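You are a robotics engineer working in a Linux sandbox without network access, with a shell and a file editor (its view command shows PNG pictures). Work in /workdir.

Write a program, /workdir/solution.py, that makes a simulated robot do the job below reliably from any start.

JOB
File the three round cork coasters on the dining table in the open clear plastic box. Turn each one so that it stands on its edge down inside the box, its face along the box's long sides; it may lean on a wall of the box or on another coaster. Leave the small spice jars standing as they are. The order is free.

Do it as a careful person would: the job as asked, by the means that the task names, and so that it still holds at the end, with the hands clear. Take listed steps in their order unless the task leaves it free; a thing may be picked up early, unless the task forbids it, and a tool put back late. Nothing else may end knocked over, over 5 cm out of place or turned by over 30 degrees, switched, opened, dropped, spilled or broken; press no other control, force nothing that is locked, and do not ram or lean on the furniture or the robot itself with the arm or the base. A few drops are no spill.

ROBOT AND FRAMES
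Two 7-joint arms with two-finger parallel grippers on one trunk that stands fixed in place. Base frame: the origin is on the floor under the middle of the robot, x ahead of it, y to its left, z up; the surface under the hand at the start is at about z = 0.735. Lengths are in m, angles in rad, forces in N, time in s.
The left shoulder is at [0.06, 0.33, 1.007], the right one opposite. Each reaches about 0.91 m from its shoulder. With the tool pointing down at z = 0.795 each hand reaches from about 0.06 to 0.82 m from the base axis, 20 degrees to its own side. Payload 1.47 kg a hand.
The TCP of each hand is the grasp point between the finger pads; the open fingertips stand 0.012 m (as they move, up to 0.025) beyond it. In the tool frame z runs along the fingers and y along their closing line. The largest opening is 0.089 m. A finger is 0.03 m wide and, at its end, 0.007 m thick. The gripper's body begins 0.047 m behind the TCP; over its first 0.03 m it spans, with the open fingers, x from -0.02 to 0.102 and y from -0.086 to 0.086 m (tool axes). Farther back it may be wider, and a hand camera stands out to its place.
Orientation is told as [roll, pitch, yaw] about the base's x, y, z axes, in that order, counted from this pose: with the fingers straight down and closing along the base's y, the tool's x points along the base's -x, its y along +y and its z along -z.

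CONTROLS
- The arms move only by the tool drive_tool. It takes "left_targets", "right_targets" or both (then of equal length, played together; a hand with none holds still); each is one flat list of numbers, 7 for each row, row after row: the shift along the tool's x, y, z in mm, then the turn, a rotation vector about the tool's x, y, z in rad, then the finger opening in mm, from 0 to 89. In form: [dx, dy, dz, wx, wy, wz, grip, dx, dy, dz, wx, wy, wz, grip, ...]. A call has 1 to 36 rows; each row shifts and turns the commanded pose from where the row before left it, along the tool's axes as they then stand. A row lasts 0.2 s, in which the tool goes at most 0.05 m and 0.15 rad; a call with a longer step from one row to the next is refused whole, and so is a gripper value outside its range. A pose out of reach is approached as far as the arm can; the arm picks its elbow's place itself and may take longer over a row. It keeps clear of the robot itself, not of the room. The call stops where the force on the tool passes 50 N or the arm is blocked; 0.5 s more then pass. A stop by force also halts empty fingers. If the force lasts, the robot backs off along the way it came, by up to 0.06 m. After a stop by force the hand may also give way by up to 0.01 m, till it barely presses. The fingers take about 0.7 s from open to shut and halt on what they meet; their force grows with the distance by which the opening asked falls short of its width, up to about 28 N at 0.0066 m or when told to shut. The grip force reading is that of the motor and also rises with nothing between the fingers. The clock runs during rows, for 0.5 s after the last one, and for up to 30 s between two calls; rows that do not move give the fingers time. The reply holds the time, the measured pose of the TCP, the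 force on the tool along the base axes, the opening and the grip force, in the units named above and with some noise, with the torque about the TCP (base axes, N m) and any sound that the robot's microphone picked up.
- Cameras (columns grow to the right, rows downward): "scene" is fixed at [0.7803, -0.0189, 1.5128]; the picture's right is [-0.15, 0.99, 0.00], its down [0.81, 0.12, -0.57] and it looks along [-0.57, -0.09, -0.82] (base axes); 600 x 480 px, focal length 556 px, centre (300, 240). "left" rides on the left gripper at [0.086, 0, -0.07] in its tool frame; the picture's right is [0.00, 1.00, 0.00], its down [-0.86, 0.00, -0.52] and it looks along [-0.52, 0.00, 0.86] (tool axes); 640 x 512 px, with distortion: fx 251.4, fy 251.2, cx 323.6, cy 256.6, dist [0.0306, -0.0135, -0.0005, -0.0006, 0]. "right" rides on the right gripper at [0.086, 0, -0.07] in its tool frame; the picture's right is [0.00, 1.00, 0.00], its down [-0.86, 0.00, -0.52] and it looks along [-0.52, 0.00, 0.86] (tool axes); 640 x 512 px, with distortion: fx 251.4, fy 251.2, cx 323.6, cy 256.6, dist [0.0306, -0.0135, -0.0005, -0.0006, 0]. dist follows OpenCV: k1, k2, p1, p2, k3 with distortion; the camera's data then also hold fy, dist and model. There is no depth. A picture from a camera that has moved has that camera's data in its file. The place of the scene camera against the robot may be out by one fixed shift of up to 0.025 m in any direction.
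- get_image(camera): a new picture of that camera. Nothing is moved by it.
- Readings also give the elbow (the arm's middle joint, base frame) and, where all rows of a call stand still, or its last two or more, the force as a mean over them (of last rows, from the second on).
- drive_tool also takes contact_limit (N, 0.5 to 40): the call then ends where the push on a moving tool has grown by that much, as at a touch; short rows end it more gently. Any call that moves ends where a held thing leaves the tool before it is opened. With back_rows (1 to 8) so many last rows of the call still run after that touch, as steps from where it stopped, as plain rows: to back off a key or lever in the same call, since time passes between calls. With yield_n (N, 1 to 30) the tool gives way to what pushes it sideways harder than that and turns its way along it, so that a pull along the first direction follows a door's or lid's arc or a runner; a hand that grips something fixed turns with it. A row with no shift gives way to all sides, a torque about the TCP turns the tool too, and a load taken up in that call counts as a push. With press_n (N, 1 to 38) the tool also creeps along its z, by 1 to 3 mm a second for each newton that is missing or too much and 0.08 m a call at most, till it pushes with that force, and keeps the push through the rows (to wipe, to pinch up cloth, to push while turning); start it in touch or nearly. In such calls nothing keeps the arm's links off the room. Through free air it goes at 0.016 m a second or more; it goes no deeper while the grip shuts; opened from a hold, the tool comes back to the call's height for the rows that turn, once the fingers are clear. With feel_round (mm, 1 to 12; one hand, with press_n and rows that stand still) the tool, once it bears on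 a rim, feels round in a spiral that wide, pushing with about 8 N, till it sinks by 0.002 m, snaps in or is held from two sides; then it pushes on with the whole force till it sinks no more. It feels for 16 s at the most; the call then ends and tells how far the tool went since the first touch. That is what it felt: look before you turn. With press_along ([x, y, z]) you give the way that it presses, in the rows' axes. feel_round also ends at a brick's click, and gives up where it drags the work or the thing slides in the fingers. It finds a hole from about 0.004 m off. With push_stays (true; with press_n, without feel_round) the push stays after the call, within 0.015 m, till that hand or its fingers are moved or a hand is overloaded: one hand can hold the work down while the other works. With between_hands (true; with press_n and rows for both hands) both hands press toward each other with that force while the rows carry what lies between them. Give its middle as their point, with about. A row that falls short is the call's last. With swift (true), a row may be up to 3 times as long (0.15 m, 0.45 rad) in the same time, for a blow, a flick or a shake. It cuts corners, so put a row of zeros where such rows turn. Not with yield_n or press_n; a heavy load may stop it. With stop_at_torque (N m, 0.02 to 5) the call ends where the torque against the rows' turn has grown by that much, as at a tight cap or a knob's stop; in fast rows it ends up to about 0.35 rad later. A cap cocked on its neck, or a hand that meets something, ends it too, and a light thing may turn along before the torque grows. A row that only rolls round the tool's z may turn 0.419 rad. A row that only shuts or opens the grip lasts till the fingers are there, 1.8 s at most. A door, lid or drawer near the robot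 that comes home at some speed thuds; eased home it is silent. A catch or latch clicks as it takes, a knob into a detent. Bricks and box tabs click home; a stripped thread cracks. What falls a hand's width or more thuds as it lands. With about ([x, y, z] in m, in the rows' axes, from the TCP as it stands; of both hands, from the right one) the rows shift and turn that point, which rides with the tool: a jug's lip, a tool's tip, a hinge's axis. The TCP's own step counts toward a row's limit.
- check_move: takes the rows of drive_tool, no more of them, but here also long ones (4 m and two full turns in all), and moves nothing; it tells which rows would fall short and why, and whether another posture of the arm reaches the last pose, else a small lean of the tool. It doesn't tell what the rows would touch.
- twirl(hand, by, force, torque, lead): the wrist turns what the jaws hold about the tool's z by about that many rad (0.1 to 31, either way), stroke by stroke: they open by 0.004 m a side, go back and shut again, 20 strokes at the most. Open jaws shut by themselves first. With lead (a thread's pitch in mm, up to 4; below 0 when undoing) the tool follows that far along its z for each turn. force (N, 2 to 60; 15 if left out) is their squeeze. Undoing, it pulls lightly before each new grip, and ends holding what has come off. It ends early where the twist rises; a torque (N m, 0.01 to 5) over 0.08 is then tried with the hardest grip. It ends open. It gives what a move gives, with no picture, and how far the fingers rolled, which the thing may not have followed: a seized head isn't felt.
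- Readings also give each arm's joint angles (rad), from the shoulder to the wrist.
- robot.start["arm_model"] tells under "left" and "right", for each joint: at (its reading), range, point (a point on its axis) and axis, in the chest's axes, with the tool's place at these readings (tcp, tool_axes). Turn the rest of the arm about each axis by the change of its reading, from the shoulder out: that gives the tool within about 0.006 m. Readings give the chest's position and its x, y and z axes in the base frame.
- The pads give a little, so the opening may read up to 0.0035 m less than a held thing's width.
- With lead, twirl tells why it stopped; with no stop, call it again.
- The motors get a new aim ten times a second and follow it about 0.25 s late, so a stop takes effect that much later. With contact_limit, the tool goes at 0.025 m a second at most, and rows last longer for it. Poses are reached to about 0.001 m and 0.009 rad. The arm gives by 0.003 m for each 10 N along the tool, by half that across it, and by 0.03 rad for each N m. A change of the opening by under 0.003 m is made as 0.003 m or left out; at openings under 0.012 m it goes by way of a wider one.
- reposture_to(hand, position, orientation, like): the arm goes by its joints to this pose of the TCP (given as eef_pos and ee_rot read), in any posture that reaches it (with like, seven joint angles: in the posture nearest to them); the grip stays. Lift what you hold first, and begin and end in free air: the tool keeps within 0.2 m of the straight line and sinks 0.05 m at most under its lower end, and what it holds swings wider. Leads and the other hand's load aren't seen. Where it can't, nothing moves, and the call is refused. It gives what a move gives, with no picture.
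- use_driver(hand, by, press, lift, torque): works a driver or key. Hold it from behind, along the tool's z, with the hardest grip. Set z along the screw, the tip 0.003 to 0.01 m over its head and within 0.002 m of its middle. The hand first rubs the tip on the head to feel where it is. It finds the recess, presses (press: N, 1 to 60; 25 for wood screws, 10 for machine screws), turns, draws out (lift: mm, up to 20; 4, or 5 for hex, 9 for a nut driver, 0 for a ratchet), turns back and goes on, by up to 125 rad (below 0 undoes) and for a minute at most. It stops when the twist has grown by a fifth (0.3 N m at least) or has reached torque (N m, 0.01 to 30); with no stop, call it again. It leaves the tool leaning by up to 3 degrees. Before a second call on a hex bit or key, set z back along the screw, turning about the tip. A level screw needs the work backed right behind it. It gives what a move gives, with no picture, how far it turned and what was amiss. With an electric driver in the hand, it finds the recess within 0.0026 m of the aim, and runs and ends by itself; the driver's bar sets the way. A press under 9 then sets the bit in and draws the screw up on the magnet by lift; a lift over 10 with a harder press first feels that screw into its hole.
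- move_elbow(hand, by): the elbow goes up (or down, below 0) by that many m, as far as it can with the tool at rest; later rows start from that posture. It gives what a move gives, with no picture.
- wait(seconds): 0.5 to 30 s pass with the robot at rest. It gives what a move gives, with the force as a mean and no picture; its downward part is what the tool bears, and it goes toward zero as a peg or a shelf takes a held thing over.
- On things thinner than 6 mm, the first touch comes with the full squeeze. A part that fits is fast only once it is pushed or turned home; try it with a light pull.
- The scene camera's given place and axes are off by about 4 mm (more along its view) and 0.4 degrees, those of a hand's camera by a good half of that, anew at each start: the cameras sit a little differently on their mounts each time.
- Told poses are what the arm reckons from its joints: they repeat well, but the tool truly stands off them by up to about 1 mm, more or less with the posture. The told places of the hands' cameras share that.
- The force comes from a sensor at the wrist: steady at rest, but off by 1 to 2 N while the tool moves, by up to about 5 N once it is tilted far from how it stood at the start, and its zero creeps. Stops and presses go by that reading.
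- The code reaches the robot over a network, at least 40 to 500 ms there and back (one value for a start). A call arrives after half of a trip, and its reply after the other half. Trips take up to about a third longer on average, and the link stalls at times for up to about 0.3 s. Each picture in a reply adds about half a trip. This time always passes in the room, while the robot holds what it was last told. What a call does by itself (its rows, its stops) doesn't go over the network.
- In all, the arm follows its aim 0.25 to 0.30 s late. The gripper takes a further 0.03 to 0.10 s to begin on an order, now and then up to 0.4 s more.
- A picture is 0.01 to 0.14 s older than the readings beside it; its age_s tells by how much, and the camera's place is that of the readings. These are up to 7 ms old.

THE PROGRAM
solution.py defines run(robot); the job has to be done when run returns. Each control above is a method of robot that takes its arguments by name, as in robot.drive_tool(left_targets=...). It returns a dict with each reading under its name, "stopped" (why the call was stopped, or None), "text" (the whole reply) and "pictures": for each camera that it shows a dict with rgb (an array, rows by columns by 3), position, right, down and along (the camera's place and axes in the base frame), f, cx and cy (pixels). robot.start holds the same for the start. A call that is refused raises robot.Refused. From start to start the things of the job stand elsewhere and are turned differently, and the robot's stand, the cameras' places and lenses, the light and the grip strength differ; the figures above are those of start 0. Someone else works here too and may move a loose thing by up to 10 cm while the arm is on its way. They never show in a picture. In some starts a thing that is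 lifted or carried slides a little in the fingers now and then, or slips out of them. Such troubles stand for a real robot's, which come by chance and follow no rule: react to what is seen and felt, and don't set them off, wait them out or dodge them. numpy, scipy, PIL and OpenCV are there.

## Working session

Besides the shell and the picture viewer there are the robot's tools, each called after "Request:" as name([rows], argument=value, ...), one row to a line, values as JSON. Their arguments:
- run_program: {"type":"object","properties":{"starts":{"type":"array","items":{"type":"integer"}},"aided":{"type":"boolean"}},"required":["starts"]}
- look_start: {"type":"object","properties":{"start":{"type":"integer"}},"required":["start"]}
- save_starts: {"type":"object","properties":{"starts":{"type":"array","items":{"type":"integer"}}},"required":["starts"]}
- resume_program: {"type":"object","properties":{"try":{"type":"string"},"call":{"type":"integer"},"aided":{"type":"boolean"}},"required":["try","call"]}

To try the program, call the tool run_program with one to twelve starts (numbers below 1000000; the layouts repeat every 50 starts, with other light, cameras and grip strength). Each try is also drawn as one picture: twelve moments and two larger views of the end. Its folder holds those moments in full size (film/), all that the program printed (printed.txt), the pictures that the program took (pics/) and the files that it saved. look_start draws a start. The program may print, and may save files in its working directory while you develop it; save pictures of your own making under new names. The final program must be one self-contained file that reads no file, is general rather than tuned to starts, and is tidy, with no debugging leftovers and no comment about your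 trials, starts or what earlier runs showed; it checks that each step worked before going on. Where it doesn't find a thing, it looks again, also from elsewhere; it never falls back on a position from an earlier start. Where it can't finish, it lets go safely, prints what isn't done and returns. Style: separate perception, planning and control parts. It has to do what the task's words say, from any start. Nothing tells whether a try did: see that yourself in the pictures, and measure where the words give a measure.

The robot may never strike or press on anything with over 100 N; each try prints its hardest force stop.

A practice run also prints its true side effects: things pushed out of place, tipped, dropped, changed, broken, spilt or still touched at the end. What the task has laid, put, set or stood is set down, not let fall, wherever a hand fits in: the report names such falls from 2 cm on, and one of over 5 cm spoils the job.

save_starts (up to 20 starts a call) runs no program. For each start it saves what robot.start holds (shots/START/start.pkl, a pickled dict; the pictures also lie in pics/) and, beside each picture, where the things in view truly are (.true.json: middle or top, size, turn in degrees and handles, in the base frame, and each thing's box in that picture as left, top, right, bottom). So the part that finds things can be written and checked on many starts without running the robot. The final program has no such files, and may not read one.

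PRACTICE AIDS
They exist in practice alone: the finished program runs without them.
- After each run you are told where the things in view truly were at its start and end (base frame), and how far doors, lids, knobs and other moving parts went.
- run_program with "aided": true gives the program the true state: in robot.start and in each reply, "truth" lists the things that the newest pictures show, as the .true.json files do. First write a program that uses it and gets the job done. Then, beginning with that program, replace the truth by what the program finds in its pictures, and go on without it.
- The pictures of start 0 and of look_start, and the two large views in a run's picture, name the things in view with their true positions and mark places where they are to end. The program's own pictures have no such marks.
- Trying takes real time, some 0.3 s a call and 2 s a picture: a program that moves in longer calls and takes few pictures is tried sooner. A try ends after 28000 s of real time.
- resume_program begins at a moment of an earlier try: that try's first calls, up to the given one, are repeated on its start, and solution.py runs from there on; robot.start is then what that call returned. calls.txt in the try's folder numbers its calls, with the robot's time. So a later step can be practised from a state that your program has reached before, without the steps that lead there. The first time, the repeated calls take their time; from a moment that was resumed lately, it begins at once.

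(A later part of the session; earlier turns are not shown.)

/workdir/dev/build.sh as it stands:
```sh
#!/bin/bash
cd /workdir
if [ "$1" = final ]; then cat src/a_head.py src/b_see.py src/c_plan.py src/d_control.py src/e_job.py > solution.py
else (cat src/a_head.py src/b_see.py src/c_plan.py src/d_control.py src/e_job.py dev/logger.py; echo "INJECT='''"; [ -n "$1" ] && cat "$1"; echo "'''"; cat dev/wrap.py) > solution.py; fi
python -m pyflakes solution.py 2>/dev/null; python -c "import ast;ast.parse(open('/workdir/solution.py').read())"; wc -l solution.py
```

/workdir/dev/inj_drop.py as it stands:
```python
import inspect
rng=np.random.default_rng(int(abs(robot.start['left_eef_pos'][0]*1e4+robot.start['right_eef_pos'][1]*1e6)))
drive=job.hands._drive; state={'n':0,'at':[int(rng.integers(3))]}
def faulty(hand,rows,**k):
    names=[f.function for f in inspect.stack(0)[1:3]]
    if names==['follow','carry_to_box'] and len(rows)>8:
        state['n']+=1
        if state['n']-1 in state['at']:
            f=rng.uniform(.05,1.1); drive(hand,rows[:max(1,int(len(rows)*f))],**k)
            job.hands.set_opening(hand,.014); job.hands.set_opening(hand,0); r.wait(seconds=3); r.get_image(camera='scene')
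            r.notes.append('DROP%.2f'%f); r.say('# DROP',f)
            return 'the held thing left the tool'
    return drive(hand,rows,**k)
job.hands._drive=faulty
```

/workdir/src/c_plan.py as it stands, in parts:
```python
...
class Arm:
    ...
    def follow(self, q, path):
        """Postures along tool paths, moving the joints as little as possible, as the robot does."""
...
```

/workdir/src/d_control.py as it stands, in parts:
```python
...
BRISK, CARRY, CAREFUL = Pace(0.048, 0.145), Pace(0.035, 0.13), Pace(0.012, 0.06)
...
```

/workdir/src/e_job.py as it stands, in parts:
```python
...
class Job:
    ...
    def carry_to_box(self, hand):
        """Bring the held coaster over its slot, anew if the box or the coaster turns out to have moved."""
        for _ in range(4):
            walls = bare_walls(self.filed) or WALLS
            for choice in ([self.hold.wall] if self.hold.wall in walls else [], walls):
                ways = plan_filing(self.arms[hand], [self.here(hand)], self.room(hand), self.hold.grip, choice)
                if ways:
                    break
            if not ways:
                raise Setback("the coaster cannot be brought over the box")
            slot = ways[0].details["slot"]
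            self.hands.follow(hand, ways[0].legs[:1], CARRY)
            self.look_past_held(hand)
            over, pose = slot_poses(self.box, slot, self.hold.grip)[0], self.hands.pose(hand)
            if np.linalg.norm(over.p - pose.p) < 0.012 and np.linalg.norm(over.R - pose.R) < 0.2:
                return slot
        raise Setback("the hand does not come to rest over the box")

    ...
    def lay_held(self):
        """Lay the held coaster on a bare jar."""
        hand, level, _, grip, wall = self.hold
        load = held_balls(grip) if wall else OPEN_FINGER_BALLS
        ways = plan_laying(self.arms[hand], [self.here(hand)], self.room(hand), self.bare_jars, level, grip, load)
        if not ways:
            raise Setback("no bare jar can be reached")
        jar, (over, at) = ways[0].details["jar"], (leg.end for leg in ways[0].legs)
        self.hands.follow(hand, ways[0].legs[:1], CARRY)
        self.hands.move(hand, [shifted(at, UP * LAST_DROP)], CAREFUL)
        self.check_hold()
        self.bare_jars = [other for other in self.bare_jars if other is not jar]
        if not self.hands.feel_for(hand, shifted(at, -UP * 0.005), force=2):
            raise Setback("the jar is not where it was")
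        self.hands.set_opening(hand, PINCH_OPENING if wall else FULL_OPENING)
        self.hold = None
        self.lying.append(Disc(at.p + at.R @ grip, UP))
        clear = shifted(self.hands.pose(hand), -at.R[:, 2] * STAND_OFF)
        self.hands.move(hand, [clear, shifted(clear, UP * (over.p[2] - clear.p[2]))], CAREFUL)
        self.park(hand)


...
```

```bash
cd /workdir && grep -n -E 'salvage|lay_held|DROP' runs/038_start34/trace.txt | sed -E 's/\[[-0-9., ]{40,}\] F/F/; s/STOP stopped in/STOP/; s/the commanded pose[^[]*//' | cut -c1-230
```

```text
85:# DROP 0.541455425761525
103:73 drive_tool g/salvage/set_opening/faulty left t 179.2  [0.4198, 0.4198, 1.0601] F [0.1, -0.2, 0.0] w 0.0888 
104:74 drive_tool g/salvage/follow/faulty left t 182.8  [0.5513, 0.0439, 0.9449] F [0.0, -0.3, 0.3] w 0.0888 
105:75 get_image g/salvage/look_at_lying/look/picture left
107:76 drive_tool salvage/move/follow/faulty left t 191.2  [0.5506, 0.0457, 0.7689] F [-0.1, -0.2, 0.0] w 0.0888 
108:77 drive_tool g/salvage/feel_for/faulty left t 194.6 STOP row 13 (left hand): the force on the tool changed by as much as was asked; [0.5509, 0.0453, 0.7478] F [-0.1, -0.3, 0.5] w 0.0888 
109:78 drive_tool salvage/move/follow/faulty left t 195.7  [0.551, 0.0462, 0.7487] F [-0.1, -0.3, 0.0] w 0.0888 
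110:79 drive_tool salvage/take/set_opening/faulty left t 197.9  [0.5523, 0.0449, 0.7523] F [0.6, 1.0, 6.6] w 0.0756 
130:94 drive_tool g/salvage/set_opening/faulty left t 232.2  [0.4203, 0.4197, 1.0599] F [0.1, -0.2, 0.0] w 0.0888 
131:95 drive_tool g/salvage/follow/faulty left t 236.6  [0.5621, 0.0487, 0.9453] F [-0.1, -0.3, -0.1] w 0.0888 
132:96 get_image g/salvage/look_at_lying/look/picture left
134:97 drive_tool salvage/move/follow/faulty left t 245.2  [0.5617, 0.0502, 0.769] F [0.0, -0.3, 0.2] w 0.0888 
135:98 drive_tool g/salvage/feel_for/faulty left t 248.7 STOP row 13 (left hand): the force on the tool changed by as much as was asked; [0.5617, 0.05, 0.7477] F [-0.1, -0.3, 0.2] w 0.0888 
136:99 drive_tool salvage/move/follow/faulty left t 249.7  [0.5616, 0.05, 0.7487] F [-0.1, -0.3, -0.1] w 0.0888 
137:100 drive_tool salvage/take/set_opening/faulty left t 251.6  [0.5621, 0.05, 0.7507] F [0.5, 0.1, 3.1] w 0.0821 
138:101 drive_tool salvage/move/follow/faulty left t 257.5  [0.5614, 0.0485, 0.9441] F [-0.1, -0.2, -0.3] w 0.0821 
139:102 drive_tool g/lay_held/follow/faulty left t 260.1 STOP row 9 (left hand): the held thing left the tool; [0.4773, -0.1206, 0.9554] F [0.2, -0.2, -0.3] w 0.0753 ['heard: thud']
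154:115 drive_tool g/salvage/set_opening/faulty right t 289.9  [0.4203, -0.42, 1.0602] F [0.3, 0.4, -0.1] w 0.0888 
155:116 drive_tool g/salvage/follow/faulty right t 293.3  [0.6218, -0.1105, 0.9458] F [-0.2, 0.1, 0.2] w 0.0888 
156:117 get_image g/salvage/look_at_lying/look/picture right
157:118 drive_tool salvage/move/follow/faulty right t 301.9  [0.6237, -0.1135, 0.7691] F [-0.5, 0.3, 0.0] w 0.0888 
158:119 drive_tool g/salvage/feel_for/faulty right t 305.6 STOP row 14 (right hand): the force on the tool changed by as much as was asked; [0.6249, -0.1128, 0.7466] F [-0.2, 0.1, 0.9] w 0.0888 
159:120 drive_tool salvage/move/follow/faulty right t 306.6  [0.6248, -0.1126, 0.7478] F [-0.1, 0.2, 0.1] w 0.0888 
160:121 drive_tool salvage/take/set_opening/faulty right t 308.0  [0.6255, -0.1121, 0.7508] F [0.2, 0.3, 4.6] w 0.078 
161:122 drive_tool salvage/move/follow/faulty right t 310.6 STOP row 9 (right hand): the held thing left the tool; [0.6234, -0.1125, 0.8011] F [0.0, 0.4, 0.0] w 0.0748 
181:137 drive_tool g/salvage/set_opening/faulty right t 343.8  [0.4204, -0.4193, 1.0603] F [-0.1, 0.3, -0.1] w 0.0888 
182:138 drive_tool g/salvage/follow/faulty right t 348.0  [0.6186, -0.1103, 0.947] F [-0.2, 0.3, 0.0] w 0.0888 
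183:139 get_image g/salvage/look_at_lying/look/picture right
185:140 drive_tool salvage/move/follow/faulty right t 356.7  [0.6191, -0.106, 0.7687] F [-0.4, 0.5, 0.3] w 0.0888 
186:141 drive_tool g/salvage/feel_for/faulty right t 360.3 STOP row 14 (right hand): the force on the tool changed by as much as was asked; [0.6185, -0.1075, 0.7467] F [0.0, 0.6, 0.5] w 0.0888 
187:142 drive_tool salvage/move/follow/faulty right t 361.3  [0.6184, -0.1077, 0.7477] F [-0.2, 0.5, -0.1] w 0.0888 
188:143 drive_tool salvage/take/set_opening/faulty right t 363.5  [0.6191, -0.107, 0.7491] F [-0.6, 0.6, 2.7] w 0.0837 
189:144 drive_tool salvage/move/follow/faulty right t 369.4  [0.6173, -0.1087, 0.9445] F [-0.3, 0.4, -0.3] w 0.0837 
190:145 drive_tool g/lay_held/follow/faulty right t 372.0 STOP row 8 (right hand): the held thing left the tool; [0.4862, 0.0126, 0.9551] F [-0.1, 0.5, 0.1] w 0.0756 ['heard: thud']
236:178 drive_tool g/salvage/set_opening/faulty right t 433.8  [0.4202, -0.4193, 1.0602] F [-0.1, 0.1, 0.1] w 0.0888 
237:179 drive_tool g/salvage/follow/faulty right t 438.3  [0.4509, -0.058, 0.9461] F [0.0, 0.1, 0.3] w 0.0888 
238:180 get_image g/salvage/look_at_lying/look/picture right
240:181 drive_tool salvage/move/follow/faulty right t 446.9  [0.4501, -0.0547, 0.7685] F [-0.1, 0.3, 0.3] w 0.0888 
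241:182 drive_tool g/salvage/feel_for/faulty right t 450.4 STOP row 13 (right hand): the force on the tool changed by as much as was asked; [0.4495, -0.055, 0.7468] F [-0.3, 0.2, 1.0] w 0.0888 
242:183 drive_tool salvage/move/follow/faulty right t 451.4  [0.4492, -0.0551, 0.7478] F [-0.2, 0.1, 0.3] w 0.0888 
243:184 drive_tool salvage/take/set_opening/faulty right t 452.8  [0.4498, -0.0547, 0.7492] F [-0.7, 0.2, 3.0] w 0.084 
244:185 drive_tool salvage/move/follow/faulty right t 458.6  [0.4511, -0.0575, 0.9449] F [-0.3, 0.5, 0.0] w 0.084 
245:186 drive_tool g/lay_held/follow/faulty right t 460.8  [0.5334, -0.1582, 0.9577] F [-0.3, 0.3, -0.2] w 0.084 
246:187 drive_tool lay_held/move/follow/faulty right t 463.9  [0.5333, -0.1571, 0.8648] F [-0.3, 0.3, 0.1] w 0.084 
247:188 drive_tool g/lay_held/feel_for/faulty right t 467.3 STOP row 13 (right hand): the force on the tool changed by as much as was asked; [0.5342, -0.1574, 0.8452] F [-0.4, 0.6, 0.4] w 0.084 
248:189 drive_tool g/lay_held/set_opening/faulty right t 468.8  [0.5342, -0.1575, 0.8452] F [-0.2, 0.2, 0.2] w 0.0888 
249:190 drive_tool lay_held/move/follow/faulty right t 472.6  [0.5336, -0.1572, 0.9584] F [0.0, 0.3, 0.1] w 0.0888 
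250:191 reposture_to g/lay_held/park/go_to/reposture right t 474.9  [0.4203, -0.4189, 1.0601] F [0.0, 0.2, -0.1] w 0.0888 
```

View /workdir/runs/038_start28/film.png

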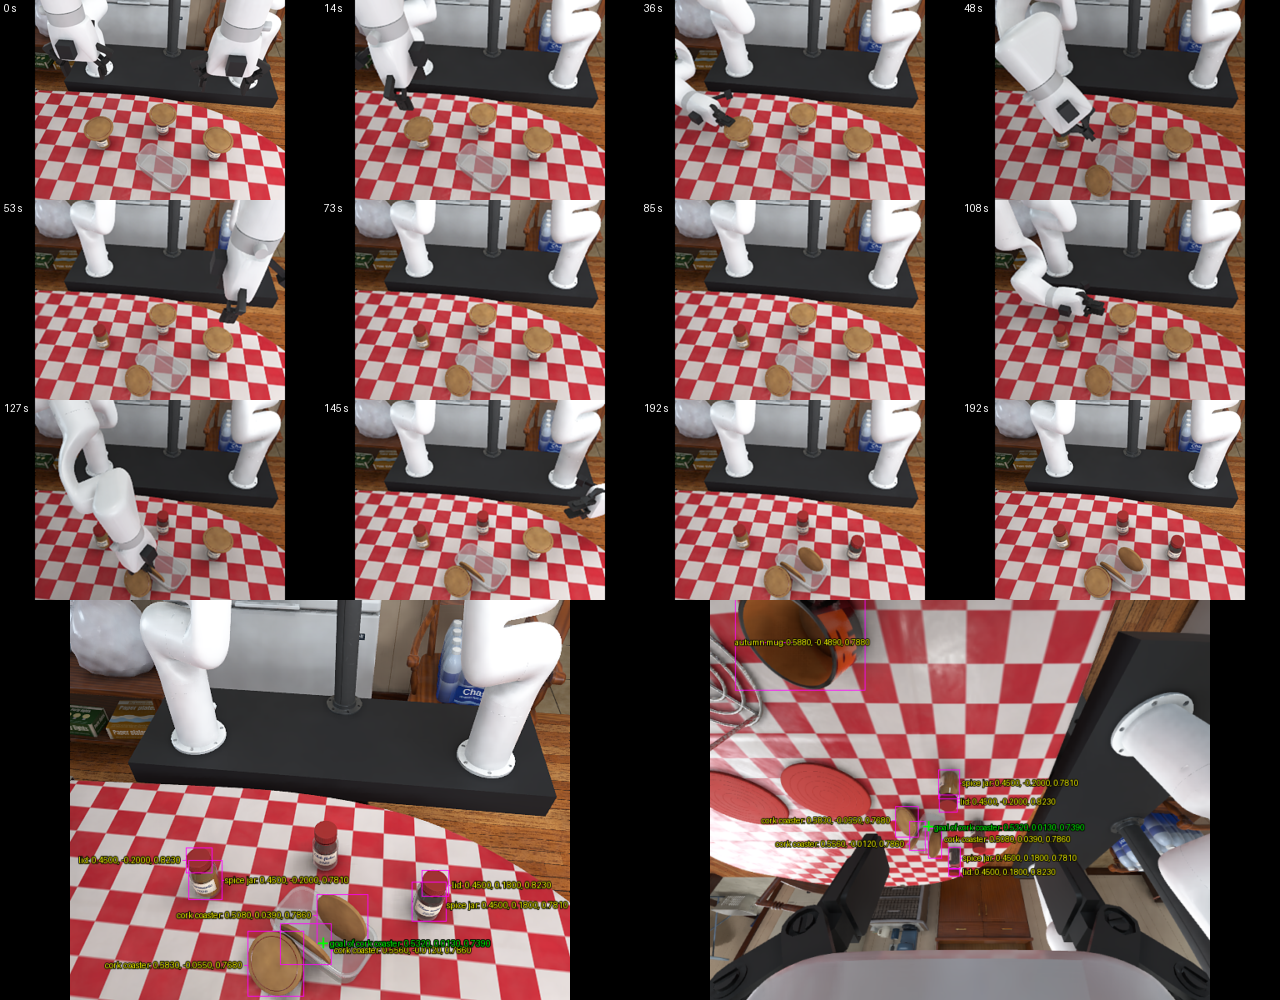

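```bash
cd /workdir && python - <<'E'
p='src/e_job.py'; s=open(p).read()
old='''        jar, (over, at) = ways[0].details["jar"], (leg.end for leg in ways[0].legs)
        self.hands.follow(hand, ways[0].legs[:1], CARRY)
'''
assert old in s
s=s.replace(old,old.replace("[:1], CARRY)","[:1], CARRY if wall else CAREFUL)"))
open(p,'w').write(s)
E
dev/build.sh dev/inj_drop.py
```

```text
1391 solution.py
```

Request:
run_program(starts=[34,21,30,35], aided=true)

```text
start 34: the program ran to its end; ended at 454 s after 172 calls; force stops 0; side effects: none; picture: runs/039_start34/film.png
truly, at the start (base frame, m): cork coaster middle [0.42, 0.05, 0.834], turned 90.0 degrees; food box top [0.721, 0.137, 0.739], turned -95.0 degrees; cork coaster middle [0.5, 0.23, 0.834], turned 90.0 degrees; cork coaster middle [0.5, -0.15, 0.834], turned 90.0 degrees; spice jar middle [0.5, -0.15, 0.781], turned 90.0 degrees; spice jar middle [0.5, 0.23, 0.781], turned 90.0 degrees; spice jar middle [0.42, 0.05, 0.781], turned 90.0 degrees; food box middle [0.721, 0.137, 0.765], turned -95.0 degrees; autumn mug middle [0.638, -0.439, 0.788], turned -130.0 degrees
truly, at the end (base frame, m): cork coaster middle [0.687, 0.151, 0.786], turned -115.0 degrees; food box top [0.72, 0.139, 0.739], turned -94.0 degrees; cork coaster middle [0.753, 0.127, 0.785], turned -82.0 degrees; cork coaster middle [0.692, 0.132, 0.785], turned 128.0 degrees; lid middle [0.5, 0.23, 0.823], turned 90.0 degrees; spice jar middle [0.5, 0.23, 0.781], turned 90.0 degrees; autumn mug middle [0.638, -0.439, 0.788], turned -130.0 degrees; lid middle [0.5, -0.15, 0.823], turned 90.0 degrees; oilcloth clip middle [0.282, -0.53, 0.723], turned 90.0 degrees; spice jar middle [0.5, -0.15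, 0.781], turned 90.0 degrees; lid middle [0.42, 0.05, 0.823], turned 90.0 degrees
Setback: the right hand was stopped: the held thing left the tool.
Setback: the left hand was stopped: stopped in row 9 (left hand): the held thing left the tool; the commanded pose is now the measured one.
Setback: the right hand was stopped: stopped in row 6 (right hand): the held thing left the tool; the commanded pose is now the measured one.
Setback: the fingers do not find the table beside the coaster.
All coasters stand in the box.
l:l-7 l:l7 DROP0.54 salvage lay_held l:l5 seen [8, 8, 5] t 452.9

start 21: the program ran to its end; ended at 282 s after 147 calls; force stops 0; side effects: none; picture: runs/039_start21/film.png
truly, at the start (base frame, m): cork coaster middle [0.37, 0.0, 0.834], turned 90.0 degrees; food box top [0.552, 0.088, 0.739], turned -95.0 degrees; cork coaster middle [0.45, 0.18, 0.834], turned 90.0 degrees; cork coaster middle [0.45, -0.2, 0.834], turned 90.0 degrees; spice jar middle [0.45, 0.18, 0.781], turned 90.0 degrees; spice jar middle [0.45, -0.2, 0.781], turned 90.0 degrees; food box middle [0.552, 0.088, 0.765], turned -95.0 degrees; spice jar middle [0.37, 0.0, 0.781], turned 90.0 degrees; autumn mug middle [0.588, -0.489, 0.788], turned -130.0 degrees; oilcloth clip middle [0.739, 0.583, 0.723], turned 90.0 degrees
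truly, at the end (base frame, m): cork coaster middle [0.418, 0.088, 0.738], turned -66.0 degrees; food box top [0.552, 0.088, 0.739], turned -94.0 degrees; cork coaster middle [0.52, 0.101, 0.786], turned -126.0 degrees; cork coaster middle [0.585, 0.075, 0.786], turned -119.0 degrees; lid middle [0.45, -0.2, 0.823], turned 90.0 degrees; lid middle [0.45, 0.18, 0.823], turned 90.0 degrees; autumn mug middle [0.588, -0.489, 0.788], turned -130.0 degrees; spice jar middle [0.45, -0.2, 0.781], turned 90.0 degrees; spice jar middle [0.45, 0.18, 0.781], turned 90.0 degrees; oilcloth clip middle [0.232, -0.58, 0.723], turned 90.0 degrees
Setback: the right hand was stopped: the held thing left the tool.
Setback: no hand has a way to a fallen coaster.
Setback: no hand has a way to a fallen coaster.
Setback: no hand has a way to a fallen coaster.
Setback: no hand has a way to a fallen coaster.
Setback: no hand has a way to a fallen coaster.
Setback: no hand has a way to a fallen coaster.
Setback: no hand has a way to a fallen coaster.
Not done: only 2 of 3 coasters are seen to stand upright in the box.
r:l7 l:l7 DROP0.51 seen [7, 6] t 281.8

start 30: the program ran to its end; ended at 328 s after 129 calls; force stops 0; side effects: none; picture: runs/039_start30/film.png
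truly, at the start (base frame, m): cork coaster middle [0.37, 0.05, 0.834], turned 90.0 degrees; food box top [0.729, 0.151, 0.739], turned 9.0 degrees; cork coaster middle [0.45, 0.23, 0.834], turned 90.0 degrees; cork coaster middle [0.45, -0.15, 0.834], turned 90.0 degrees; spice jar middle [0.45, -0.15, 0.781], turned 90.0 degrees; spice jar middle [0.45, 0.23, 0.781], turned 90.0 degrees; spice jar middle [0.37, 0.05, 0.781], turned 90.0 degrees; food box middle [0.729, 0.151, 0.765], turned 9.0 degrees; round trivet middle [0.772, -0.089, 0.739], turned 90.0 degrees; autumn mug middle [0.588, -0.439, 0.788], turned -130.0 degrees
truly, at the end (base frame, m): cork coaster middle [0.733, 0.115, 0.785], turned 21.0 degrees; food box top [0.73, 0.149, 0.739], turned 9.0 degrees; cork coaster middle [0.735, 0.184, 0.785], turned -179.0 degrees; cork coaster middle [0.708, 0.172, 0.785], turned -4.0 degrees; lid middle [0.45, 0.23, 0.823], turned 90.0 degrees; autumn mug middle [0.588, -0.439, 0.788], turned -130.0 degrees; spice jar middle [0.45, 0.23, 0.781], turned 90.0 degrees; lid middle [0.45, -0.15, 0.823], turned 90.0 degrees; plastic tub middle [0.445, -0.66, 0.805], turned 90.0 degrees; spice jar middle [0.45, -0.15, 0.781], turned 90.0 degrees; oilcloth clip middle [0.232, -0.53, 0.723], turned 90.0 degrees; lid middle [0.37, 0.05, 0.823], turned 90.0 degrees; copper roasting pan middle [0.71, -0.675, 0.859], turned 130.0 degrees
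Setback: the right hand was stopped: the held thing left the tool.
Setback: the right hand was stopped: stopped in row 17 (right hand): the held thing left the tool; the commanded pose is now the measured one.
All coasters stand in the box.
DROP0.35 r:l7 l:l7 salvage lay_held l:l5 seen [7, 8, 5] t 327.6

start 35: the program ran to its end; ended at 284 s after 109 calls; force stops 0; side effects: none; picture: runs/039_start35/film.png
truly, at the start (base frame, m): cork coaster middle [0.37, -0.05, 0.834], turned 90.0 degrees; food box top [0.669, 0.034, 0.739], turned -86.0 degrees; cork coaster middle [0.45, 0.13, 0.834], turned 90.0 degrees; cork coaster middle [0.45, -0.25, 0.834], turned 90.0 degrees; spice jar middle [0.45, 0.13, 0.781], turned 90.0 degrees; spice jar middle [0.45, -0.25, 0.781], turned 90.0 degrees; spice jar middle [0.37, -0.05, 0.781], turned 90.0 degrees; food box middle [0.669, 0.034, 0.765], turned -86.0 degrees
truly, at the end (base frame, m): cork coaster middle [0.639, 0.038, 0.785], turned 53.0 degrees; food box top [0.673, 0.036, 0.739], turned -86.0 degrees; cork coaster middle [0.708, 0.028, 0.785], turned -42.0 degrees; cork coaster middle [0.699, 0.053, 0.786], turned -88.0 degrees; lid middle [0.45, -0.25, 0.823], turned 90.0 degrees; spice jar middle [0.45, -0.25, 0.781], turned 90.0 degrees; autumn mug middle [0.588, -0.539, 0.788], turned -130.0 degrees; lid middle [0.45, 0.13, 0.823], turned 90.0 degrees; spice jar middle [0.45, 0.13, 0.781], turned 90.0 degrees; plastic tub middle [0.445, -0.76, 0.805], turned 90.0 degrees; oilcloth clip middle [0.232, -0.63, 0.723], turned 90.0 degrees; lid middle [0.37, -0.05, 0.823], turned 90.0 degrees
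Setback: the right hand was stopped: the held thing left the tool.
All coasters stand in the box.
l:l0 DROP1.00 r:l7 salvage lay_held l:l6 seen [9, 7, 9] t 283.9
```

```bash
cd /workdir && dev/build.sh final && awk 'length>120' solution.py | wc -l && grep -n -i -E 'open\(|pickle|truth|debug|trial|start [0-9]|INJECT|imwrite|imread|\.load\(|TODO|time\.' solution.py; grep -n 'print(' solution.py; python - <<'E'
import ast,re,collections
s=open('/workdir/solution.py').read(); t=ast.parse(s)
names=[n.name for n in ast.walk(t) if isinstance(n,(ast.FunctionDef,ast.ClassDef))]
names+=[x.id for n in t.body if isinstance(n,ast.Assign) for g in n.targets for x in ast.walk(g) if isinstance(x,ast.Name)]
c=collections.Counter(re.findall(r'\w+',s)); print('unused:',[n for n in names if c[n]<2])
E
cat src/b_see.py
```

```text
1307 solution.py
0
1014:                print(f"Setback: {setback}.")
1034:                print(f"A coaster could not be put down: {setback}.")
1037:        print("All coasters stand in the box." if upright == COASTERS else
1160:                print(f"Setback: {setback}.")
unused: []
# ======================================================================================
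# Perception: cork is told by its yellowness, the box by how it pales the cloth's red squares.
# A thing is located by moving its model's outline until it covers the most evidence of it.
# ======================================================================================

def ramp(value, zero, one):
    return np.clip((value - zero) / (one - zero), 0, 1)


def sharpened(image):
    """Turn blurred borders into steps: each pixel takes the nearer of the extremes round it."""
    near = cv2.getStructuringElement(cv2.MORPH_ELLIPSE, (7, 7))
    least, most = cv2.erode(image, near), cv2.dilate(image, near)
    return np.where(most - least < 0.15, image, np.where(image - least < most - image, least, most))


def cloth_white(rgb):
    """The colour of the cloth's white squares: the least red of what lies next to red and is not overexposed."""
    red = (rgb[..., 0] > 2.2 * rgb[..., 1] + 10) & (rgb[..., 2] > 0.75 * rgb[..., 1])
    beside = rgb[cv2.dilate(red.astype(np.uint8), np.ones((15, 15), np.uint8)) > 0]
    level = np.percentile(beside[:, 1] if len(beside) else rgb, 85) + 1
    usable = beside[(beside[:, 1] > 0.6 * level) & (beside.max(axis=1) < 248)]
    if len(usable) < 200:
        return np.full(3, level)
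    tints = usable / usable[:, 1:2]
    return level * np.median(tints[tints[:, 0] < np.percentile(tints[:, 0], 10) + 0.05], axis=0)


class Camera:
    """Where a picture was taken from; mount is how far the camera sits off its told place, in its own axes."""

    def __init__(self, picture, mount):
        self.axes = np.array([picture["right"], picture["down"], picture["along"]], float)
        self.position = picture["position"] + mount @ self.axes
        self.focal = np.array([picture["f"], picture.get("fy", picture["f"])])
        self.middle = np.array([picture["cx"], picture["cy"]])
        self.pixels = np.dstack(np.indices(picture["rgb"].shape[:2])[::-1])

    def undistorted(self, picture):
        lens = np.array([[self.focal[0], 0, self.middle[0]], [0, self.focal[1], self.middle[1]], [0, 0, 1]])
        return cv2.undistort(np.asarray(picture["rgb"], np.float32), lens, np.array(picture.get("dist", [0.0] * 5)))

    def project(self, points):
        seen = (np.asarray(points) - self.position) @ self.axes.T
        return self.middle + self.focal * seen[..., :2] / np.maximum(seen[..., 2:], 0.01)

    def rays(self):
        return unit((self.pixels - self.middle) / self.focal @ self.axes[:2] + self.axes[2])

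    def outline(self, body):
        return cv2.convexHull(self.project(body).astype(np.float32))[:, 0].astype(float)


class Evidence:
    """A map over a picture: up to 1 where it shows a certain thing, down to -1 where it shows something else."""

    def __init__(self, camera, values):
        self.camera, self.values = camera, values.astype(np.float32)
        self.running = np.cumsum(np.pad(self.values, 1), axis=1)

    def at(self, grid):
        return cv2.remap(self.values, self.camera.project(grid).astype(np.float32), None, cv2.INTER_LINEAR)

    def _within(self, outline):
        """The map's sum inside a convex outline, from the running sums along it, and the outline's area."""
        corners = np.vstack([outline, outline[:1]])
        run = np.append(0, np.cumsum(np.abs(np.diff(corners[:, 1]))))
        marks = np.union1d(np.linspace(0, run[-1], 241), run)
        u, v = np.interp(marks, run, corners[:, 0]), np.interp(marks, run, corners[:, 1])
        u, v, rise = (u[1:] + u[:-1]) / 2, (v[1:] + v[:-1]) / 2, np.diff(v)
        return map_coordinates(self.running, [v + 1, u + 0.5], order=1, mode="nearest") @ rise, u @ rise

    def covered(self, body):
        return self._within(self.camera.outline(body))[0]

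    def contrast(self, body):
        """The map's mean inside the body's outline, and in a band round it."""
        outline = self.camera.outline(body)
        middle = outline.mean(axis=0)
        (inner, area), (outer, more) = self._within(outline), self._within(middle + 1.3 * (outline - middle))
        return inner / (area + 1), (outer - inner) / (more - area + 1)

    def without(self, bodies):
        """The same map less the evidence that these bodies account for."""
        most = np.ones_like(self.values)
        for body in bodies:
            cv2.fillConvexPoly(most, np.round(self.camera.outline(body)).astype(np.int32), 0)
        return Evidence(self.camera, np.minimum(self.values, most))


class View:
    """One picture of a hand's camera, as evidence of cork, of the box and of the black fingers."""

    def __init__(self, picture, mount):
        self.camera = camera = Camera(picture, mount)
        rgb = cv2.GaussianBlur(camera.undistorted(picture), (0, 0), 0.7)
        r, g, b = np.moveaxis(rgb / cloth_white(rgb), -1, 0).astype(np.float32)
        redness, yellowness = 1 - g / (r + 0.02), (g - b) / (r + 0.1)
        self.fingers = Evidence(camera, 2 * ramp(r, 0.6, 0.4) - 1)

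        lit = ramp(r, 0.15, 0.3)
        lit[int(camera.middle[1] + 0.65 * camera.focal[1]):] = 0      # the gripper's own body
        cork = ramp(yellowness, 0.09, 0.15) * ramp(redness, 0.55, 0.45)
        self.cork = Evidence(camera, cork - (1 - cork) * lit)

        steep = ramp(-camera.rays()[..., 2], 0.6, 0.7)                # seen at a slant, the cloth glares
        cloth = ramp(yellowness, 0.06, 0.03) * ramp(r, 0.3, 0.45) * lit * steep
        redness = sharpened(redness)
        red = ramp(redness, 0.39, 0.53)
        pale = ramp(redness, 0.055, 0.11) * (1 - red) * cloth
        pale = cv2.morphologyEx(pale, cv2.MORPH_OPEN, np.ones((3, 3), np.uint8))
        self.box = Evidence(camera, pale - red * cloth)


def rounded_rectangle(half, radius, height):
    """Points on the round corners of a level rectangle."""
    corner = [np.asarray(half) - radius + radius * heading(a)[:2] for a in np.linspace(0, np.pi / 2, 7)]
    ring = np.vstack([np.multiply(corner, signs) for signs in itertools.product((1, -1), repeat=2)])
    return np.column_stack([ring, np.full(len(ring), height)])


# Convex bodies, as points: the box in its own axes, an open finger in the hand's, a coaster's rounded rim.
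BOX_BODY = np.vstack([rounded_rectangle(BOX_HALF, 0.026, BOX_RIM - 0.0015),
                      rounded_rectangle([0.067, 0.032], 0.016, TABLE + 0.003)])
FINGER_BODY = np.array([(x, y, z) for x in (-0.0134, 0.0153)
                        for y, z in ((0, 0.01), (0.0073, 0.01), (0, -0.022), (0.008, -0.022))])
RIM = (COASTER_RADIUS - 0.0006) * np.array([heading(a)[:2] for a in np.linspace(0, 2 * np.pi, 40, endpoint=False)])


def disc_body(disc):
    rim = disc.centre + RIM @ plane_axes(disc.normal)
    return np.vstack([rim + side * disc.normal * (COASTER_THICKNESS - 0.001) / 2 for side in (1, -1)])


def fit(gain, guess, leeway, tries=((),)):
    """The parameters near the guess that gain most; leeway is how far each may be expected to stray.

    The search begins at the best of the tries, which are changes of the first parameters in units of their leeway.
    """
    guess, leeway = np.array(guess, float), np.array(leeway, float)

    def loss(change):
        return 3 * change @ change - gain(guess + change * leeway)

    change = min((np.pad(np.array(first, float), (0, len(guess) - len(first))) for first in tries), key=loss)
    for size in (0.7, 0.3):
        simplex = change + size * np.vstack([np.zeros(len(guess)), np.eye(len(guess))])
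        options = {"initial_simplex": simplex, "xatol": 0.02, "fatol": 1}
        change = minimize(loss, change, method="Nelder-Mead", options=options).x
    return guess + change * leeway


def measure_mount(view, pose, opening):
    """How far the camera sits off its told place, from where it sees the tips of the open fingers."""
    fingers = [pose.p + (FINGER_BODY + [0, opening / 2, 0]) * [1, side, 1] @ pose.R.T for side in (1, -1)]
    tips = view.camera.project([(finger[0] + finger[4]) / 2 for finger in fingers])
    near = np.linalg.norm(view.camera.pixels[:, :, None] - tips, axis=-1).min(axis=-1) < 40
    evidence = Evidence(view.camera, view.fingers.values * near)

    def gain(shift):
        return sum(evidence.covered(finger + shift) for finger in fingers)

    shift = fit(gain, np.zeros(3), np.full(3, 0.003))
    clear = gain(shift) > 0.9 * np.maximum(evidence.values, 0).sum()
    return -view.camera.axes @ shift * clear


def fit_box(views, guess, leeway=0.01):
    def gain(place):
        return sum(view.box.covered(Box(*place[:3]).to_base(BOX_BODY) + UP * place[3]) for view in views)
    return Box(*fit(gain, [*guess, 0], [leeway, leeway, 12 * leeway, 0.001])[:3])


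def box_score(views, box):
    """How clearly the box shows at this place in the best of the views: about 0.7 if it is there."""
    body, scores = box.to_base(BOX_BODY), []
    for view in views:
        inner, band = view.box.contrast(body)
        not_hidden = max((1 - view.cork.contrast(body)[0]) / 2, 0.5)
        scores.append(2 * min(inner / not_hidden, -band))
    return max(scores)


def fit_lying(view, centre, rise=0.003):
    """A level coaster near this centre, whose height is known to about rise."""
    return Disc(fit(lambda p: view.cork.covered(disc_body(Disc(p, UP))), centre, [0.01, 0.01, rise]), UP)


def cork_score(view, disc):
    """How clearly a coaster shows in this place by itself: near 1 if it is there."""
    inner, band = view.cork.contrast(disc_body(disc))
    return inner - max(band + 0.4, 0)


def held_disc(pose, grip):
    return Disc(pose.p + pose.R @ grip, pose.R[:, 1])


def fit_held(view, pose, taken):
    """The middle of the pinched coaster in the hand's axes, from the ends of its edge-on strip, or None.

    It may have slid since it was taken, but not deeper into the fingers.
    """
    eye = (view.camera.position - pose.p) @ pose.R * [1, 0, 1]
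    angles = np.radians(np.arange(-15, 66, 0.1))
    rays = np.column_stack([-np.sin(angles), 0 * angles, np.cos(angles)])
    clear = angles[view.cork.at(pose.p + (eye + 0.125 * rays[None]) @ pose.R.T)[0] < -0.4]
    far = clear[clear < np.radians(35)].max(initial=angles[0])
    near = clear[clear > np.radians(35)].min(initial=angles[-1])
    depth = max(COASTER_RADIUS * np.cos((near + far) / 2) / np.sin((near - far) / 2) - 0.001, taken[2] - 0.002 - eye[2])
    grip = eye + [-(COASTER_RADIUS + depth * np.sin(far)) / np.cos(far), 0, depth]
    return grip if abs(grip[0]) < 0.055 and grip[2] < 0.075 else None


def fit_standing(view, box, guesses, others):
    """The stand near any of the guesses that accounts for most of the cork beside these other discs, or None."""
    cork, stands = view.cork.without([disc_body(disc) for disc in others]), []

    def gain(stand):
        return cork.covered(disc_body(stand.disc(box))) - 1e6 * stand.overreach

    for wall, _, along, offset, _ in guesses:
        stand = Stand(wall, *fit(lambda place: gain(Stand(wall, *place)), [WALL_LEAN, along, offset, 0],
                                 [0.1, 0.01, 0.002, 0.03], itertools.product(range(8), range(-3, 4))))
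        body = disc_body(stand.disc(box))
        if view.cork.contrast(body)[0] > 0.65 and cork.contrast(body)[0] > 0.06:
            stands.append(stand)
    return max(stands, key=gain, default=None)


def follow_standing(view, box, known, outside):
    """The known coasters in the box as they now stand, as far as they show past those outside it."""
    stands = list(known)
    for index, guess in enumerate(known):
        others = outside + [stand.disc(box) for stand in stands if stand is not guess]
        stands[index] = fit_standing(view, box, [guess], others) or guess
    return stands


def find_standing(view, box, expected, outside):
    """The coasters that are not outside the box, whether they stand as expected or have fallen to either wall."""
    most = max(COASTERS - len(outside), 0)
    stands = (expected + [None] * most)[:most]
    for index in 3 * list(range(most)):
        guess, stands[index] = stands[index], None
        guesses = [guess if guess and guess.wall == wall else wall_stand(wall, 0) for wall in WALLS]
        stands[index] = fit_standing(view, box, guesses, outside + [stand.disc(box) for stand in stands if stand])
    return [stand for stand in stands if stand]


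def grid(xs, ys):
    return np.stack(np.meshgrid(xs, ys, 0.0, indexing="ij"), axis=-1)[:, :, 0]


PLAN = grid(np.arange(0.16, 1.0, 0.004), np.arange(-0.62, 0.62, 0.004))
STENCIL = grid(*2 * [0.004 * np.arange(-32, 33)])


def match(plan, inside, outside):
    """By how much the evidence inside a stencil exceeds that in a band outside it, all over the plan."""
    return cv2.filter2D(plan, -1, inside / inside.sum() - outside / outside.sum(), borderType=cv2.BORDER_CONSTANT)


def peaks(scores, least, most):
    """The cells of the highest local maxima."""
    cells = np.argwhere((scores >= cv2.dilate(scores, np.ones((11, 11), np.uint8))) & (scores > least))
    return sorted(map(tuple, cells), key=lambda cell: -scores[cell])[:most]


def find_box(views):
    """The box, wherever it is in these views, or None."""
    plan = sum(view.box.at(PLAN + UP * (TABLE + BOX_RIM) / 2) for view in views)
    yaws = np.radians(np.arange(0, 180, 15))
    beyond = [np.max(abs(Box(0, 0, yaw).to_own(STENCIL)[..., :2]) - BOX_HALF, axis=-1) for yaw in yaws]
    scores = np.array([match(plan, b < 0, (b > 0.005) & (b < 0.03)) for b in beyond])
    guesses = [Box(*PLAN[cell][:2], yaws[scores.argmax(axis=0)[cell]]) for cell in peaks(scores.max(axis=0), 0.15, 3)]
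    boxes = [fit_box(views, fit_box(views, guess)) for guess in guesses]
    best = max(boxes, key=lambda box: box_score(views, box), default=None)
    return best if best and box_score(views, best) > 0.3 else None


def follow_box(view, known):
    """The box at or beside its known place in this close view; None if bare cloth shows there."""
    fitted = fit_box([view], known, 0.001)
    if flat_distance(fitted.centre, known.centre) > 0.004:
        fitted = fit_box([view], fitted, 0.003)
    near = flat_distance(fitted.centre, known.centre) < 0.012 and abs(fitted.yaw - known.yaw) < 0.15
    box = fitted if near else known
    body, bare_cloth = box.to_base(BOX_BODY), Evidence(view.camera, np.maximum(-view.box.values, 0))
    return box if bare_cloth.contrast(body)[0] < 0.024 and view.box.contrast(body)[0] > 0.06 else None


def find_lying(views, support):
    """The coasters that lie at the height of this support, the clearest first."""
    distance, height, found = flat_distance(STENCIL, 0), support + COASTER_THICKNESS / 2, []
    for view in views:
        scores = match(view.cork.at(PLAN + UP * height), distance < COASTER_RADIUS, abs(distance - 0.055) < 0.008)
        for cell in peaks(scores, 1.1, 6):
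            sized = fit_lying(view, PLAN[cell] + UP * height, 0.02)
            if abs(sized.centre[2] - height) < 0.022 and cork_score(view, sized) > 0.8:
                centre = fit_lying(view, PLAN[cell] + UP * height, 0.0003).centre
                found.append((scores[cell], Disc(np.append(centre[:2], height), UP)))
    discs = []
    for _, disc in sorted(found, key=lambda scored: -scored[0]):
        if all(flat_distance(disc.centre, other.centre) > COASTER_RADIUS for other in discs):
            discs.append(disc)
    return discs


def find_fallen(views):
    """The coasters that lie on the table; two views must agree, since a mug's mouth can look like one."""
    return [disc for disc in find_lying(views, TABLE) if sum(cork_score(view, disc) > 0.6 for view in views) > 1]
```

Request:
run_program(starts=[212])

```text
start 212: the program ran to its end; ended at 150 s after 69 calls; force stops 0; side effects: none; picture: runs/040_start212/film.png
truly, at the start (base frame, m): cork coaster middle [0.37, 0.0, 0.834], turned 90.0 degrees; food box top [0.51, -0.03, 0.739], turned 4.0 degrees; cork coaster middle [0.45, 0.18, 0.834], turned 90.0 degrees; cork coaster middle [0.45, -0.2, 0.834], turned 90.0 degrees; spice jar middle [0.45, -0.2, 0.781], turned 90.0 degrees; spice jar middle [0.45, 0.18, 0.781], turned 90.0 degrees; spice jar middle [0.37, 0.0, 0.781], turned 90.0 degrees; food box middle [0.51, -0.03, 0.765], turned 4.0 degrees; autumn mug middle [0.588, -0.489, 0.788], turned -130.0 degrees
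truly, at the end (base frame, m): cork coaster middle [0.531, -0.055, 0.785], turned 138.0 degrees; food box top [0.512, -0.03, 0.739], turned 4.0 degrees; cork coaster middle [0.521, 0.004, 0.785], turned 168.0 degrees; cork coaster middle [0.505, -0.064, 0.785], turned 21.0 degrees; lid middle [0.45, -0.2, 0.823], turned 90.0 degrees; autumn mug middle [0.588, -0.489, 0.788], turned -130.0 degrees; lid middle [0.45, 0.18, 0.823], turned 90.0 degrees; spice jar middle [0.45, -0.2, 0.781], turned 90.0 degrees; spice jar middle [0.45, 0.18, 0.781], turned 90.0 degrees; oilcloth clip middle [0.232, -0.58, 0.723], turned 90.0 degrees
All coasters stand in the box.
```

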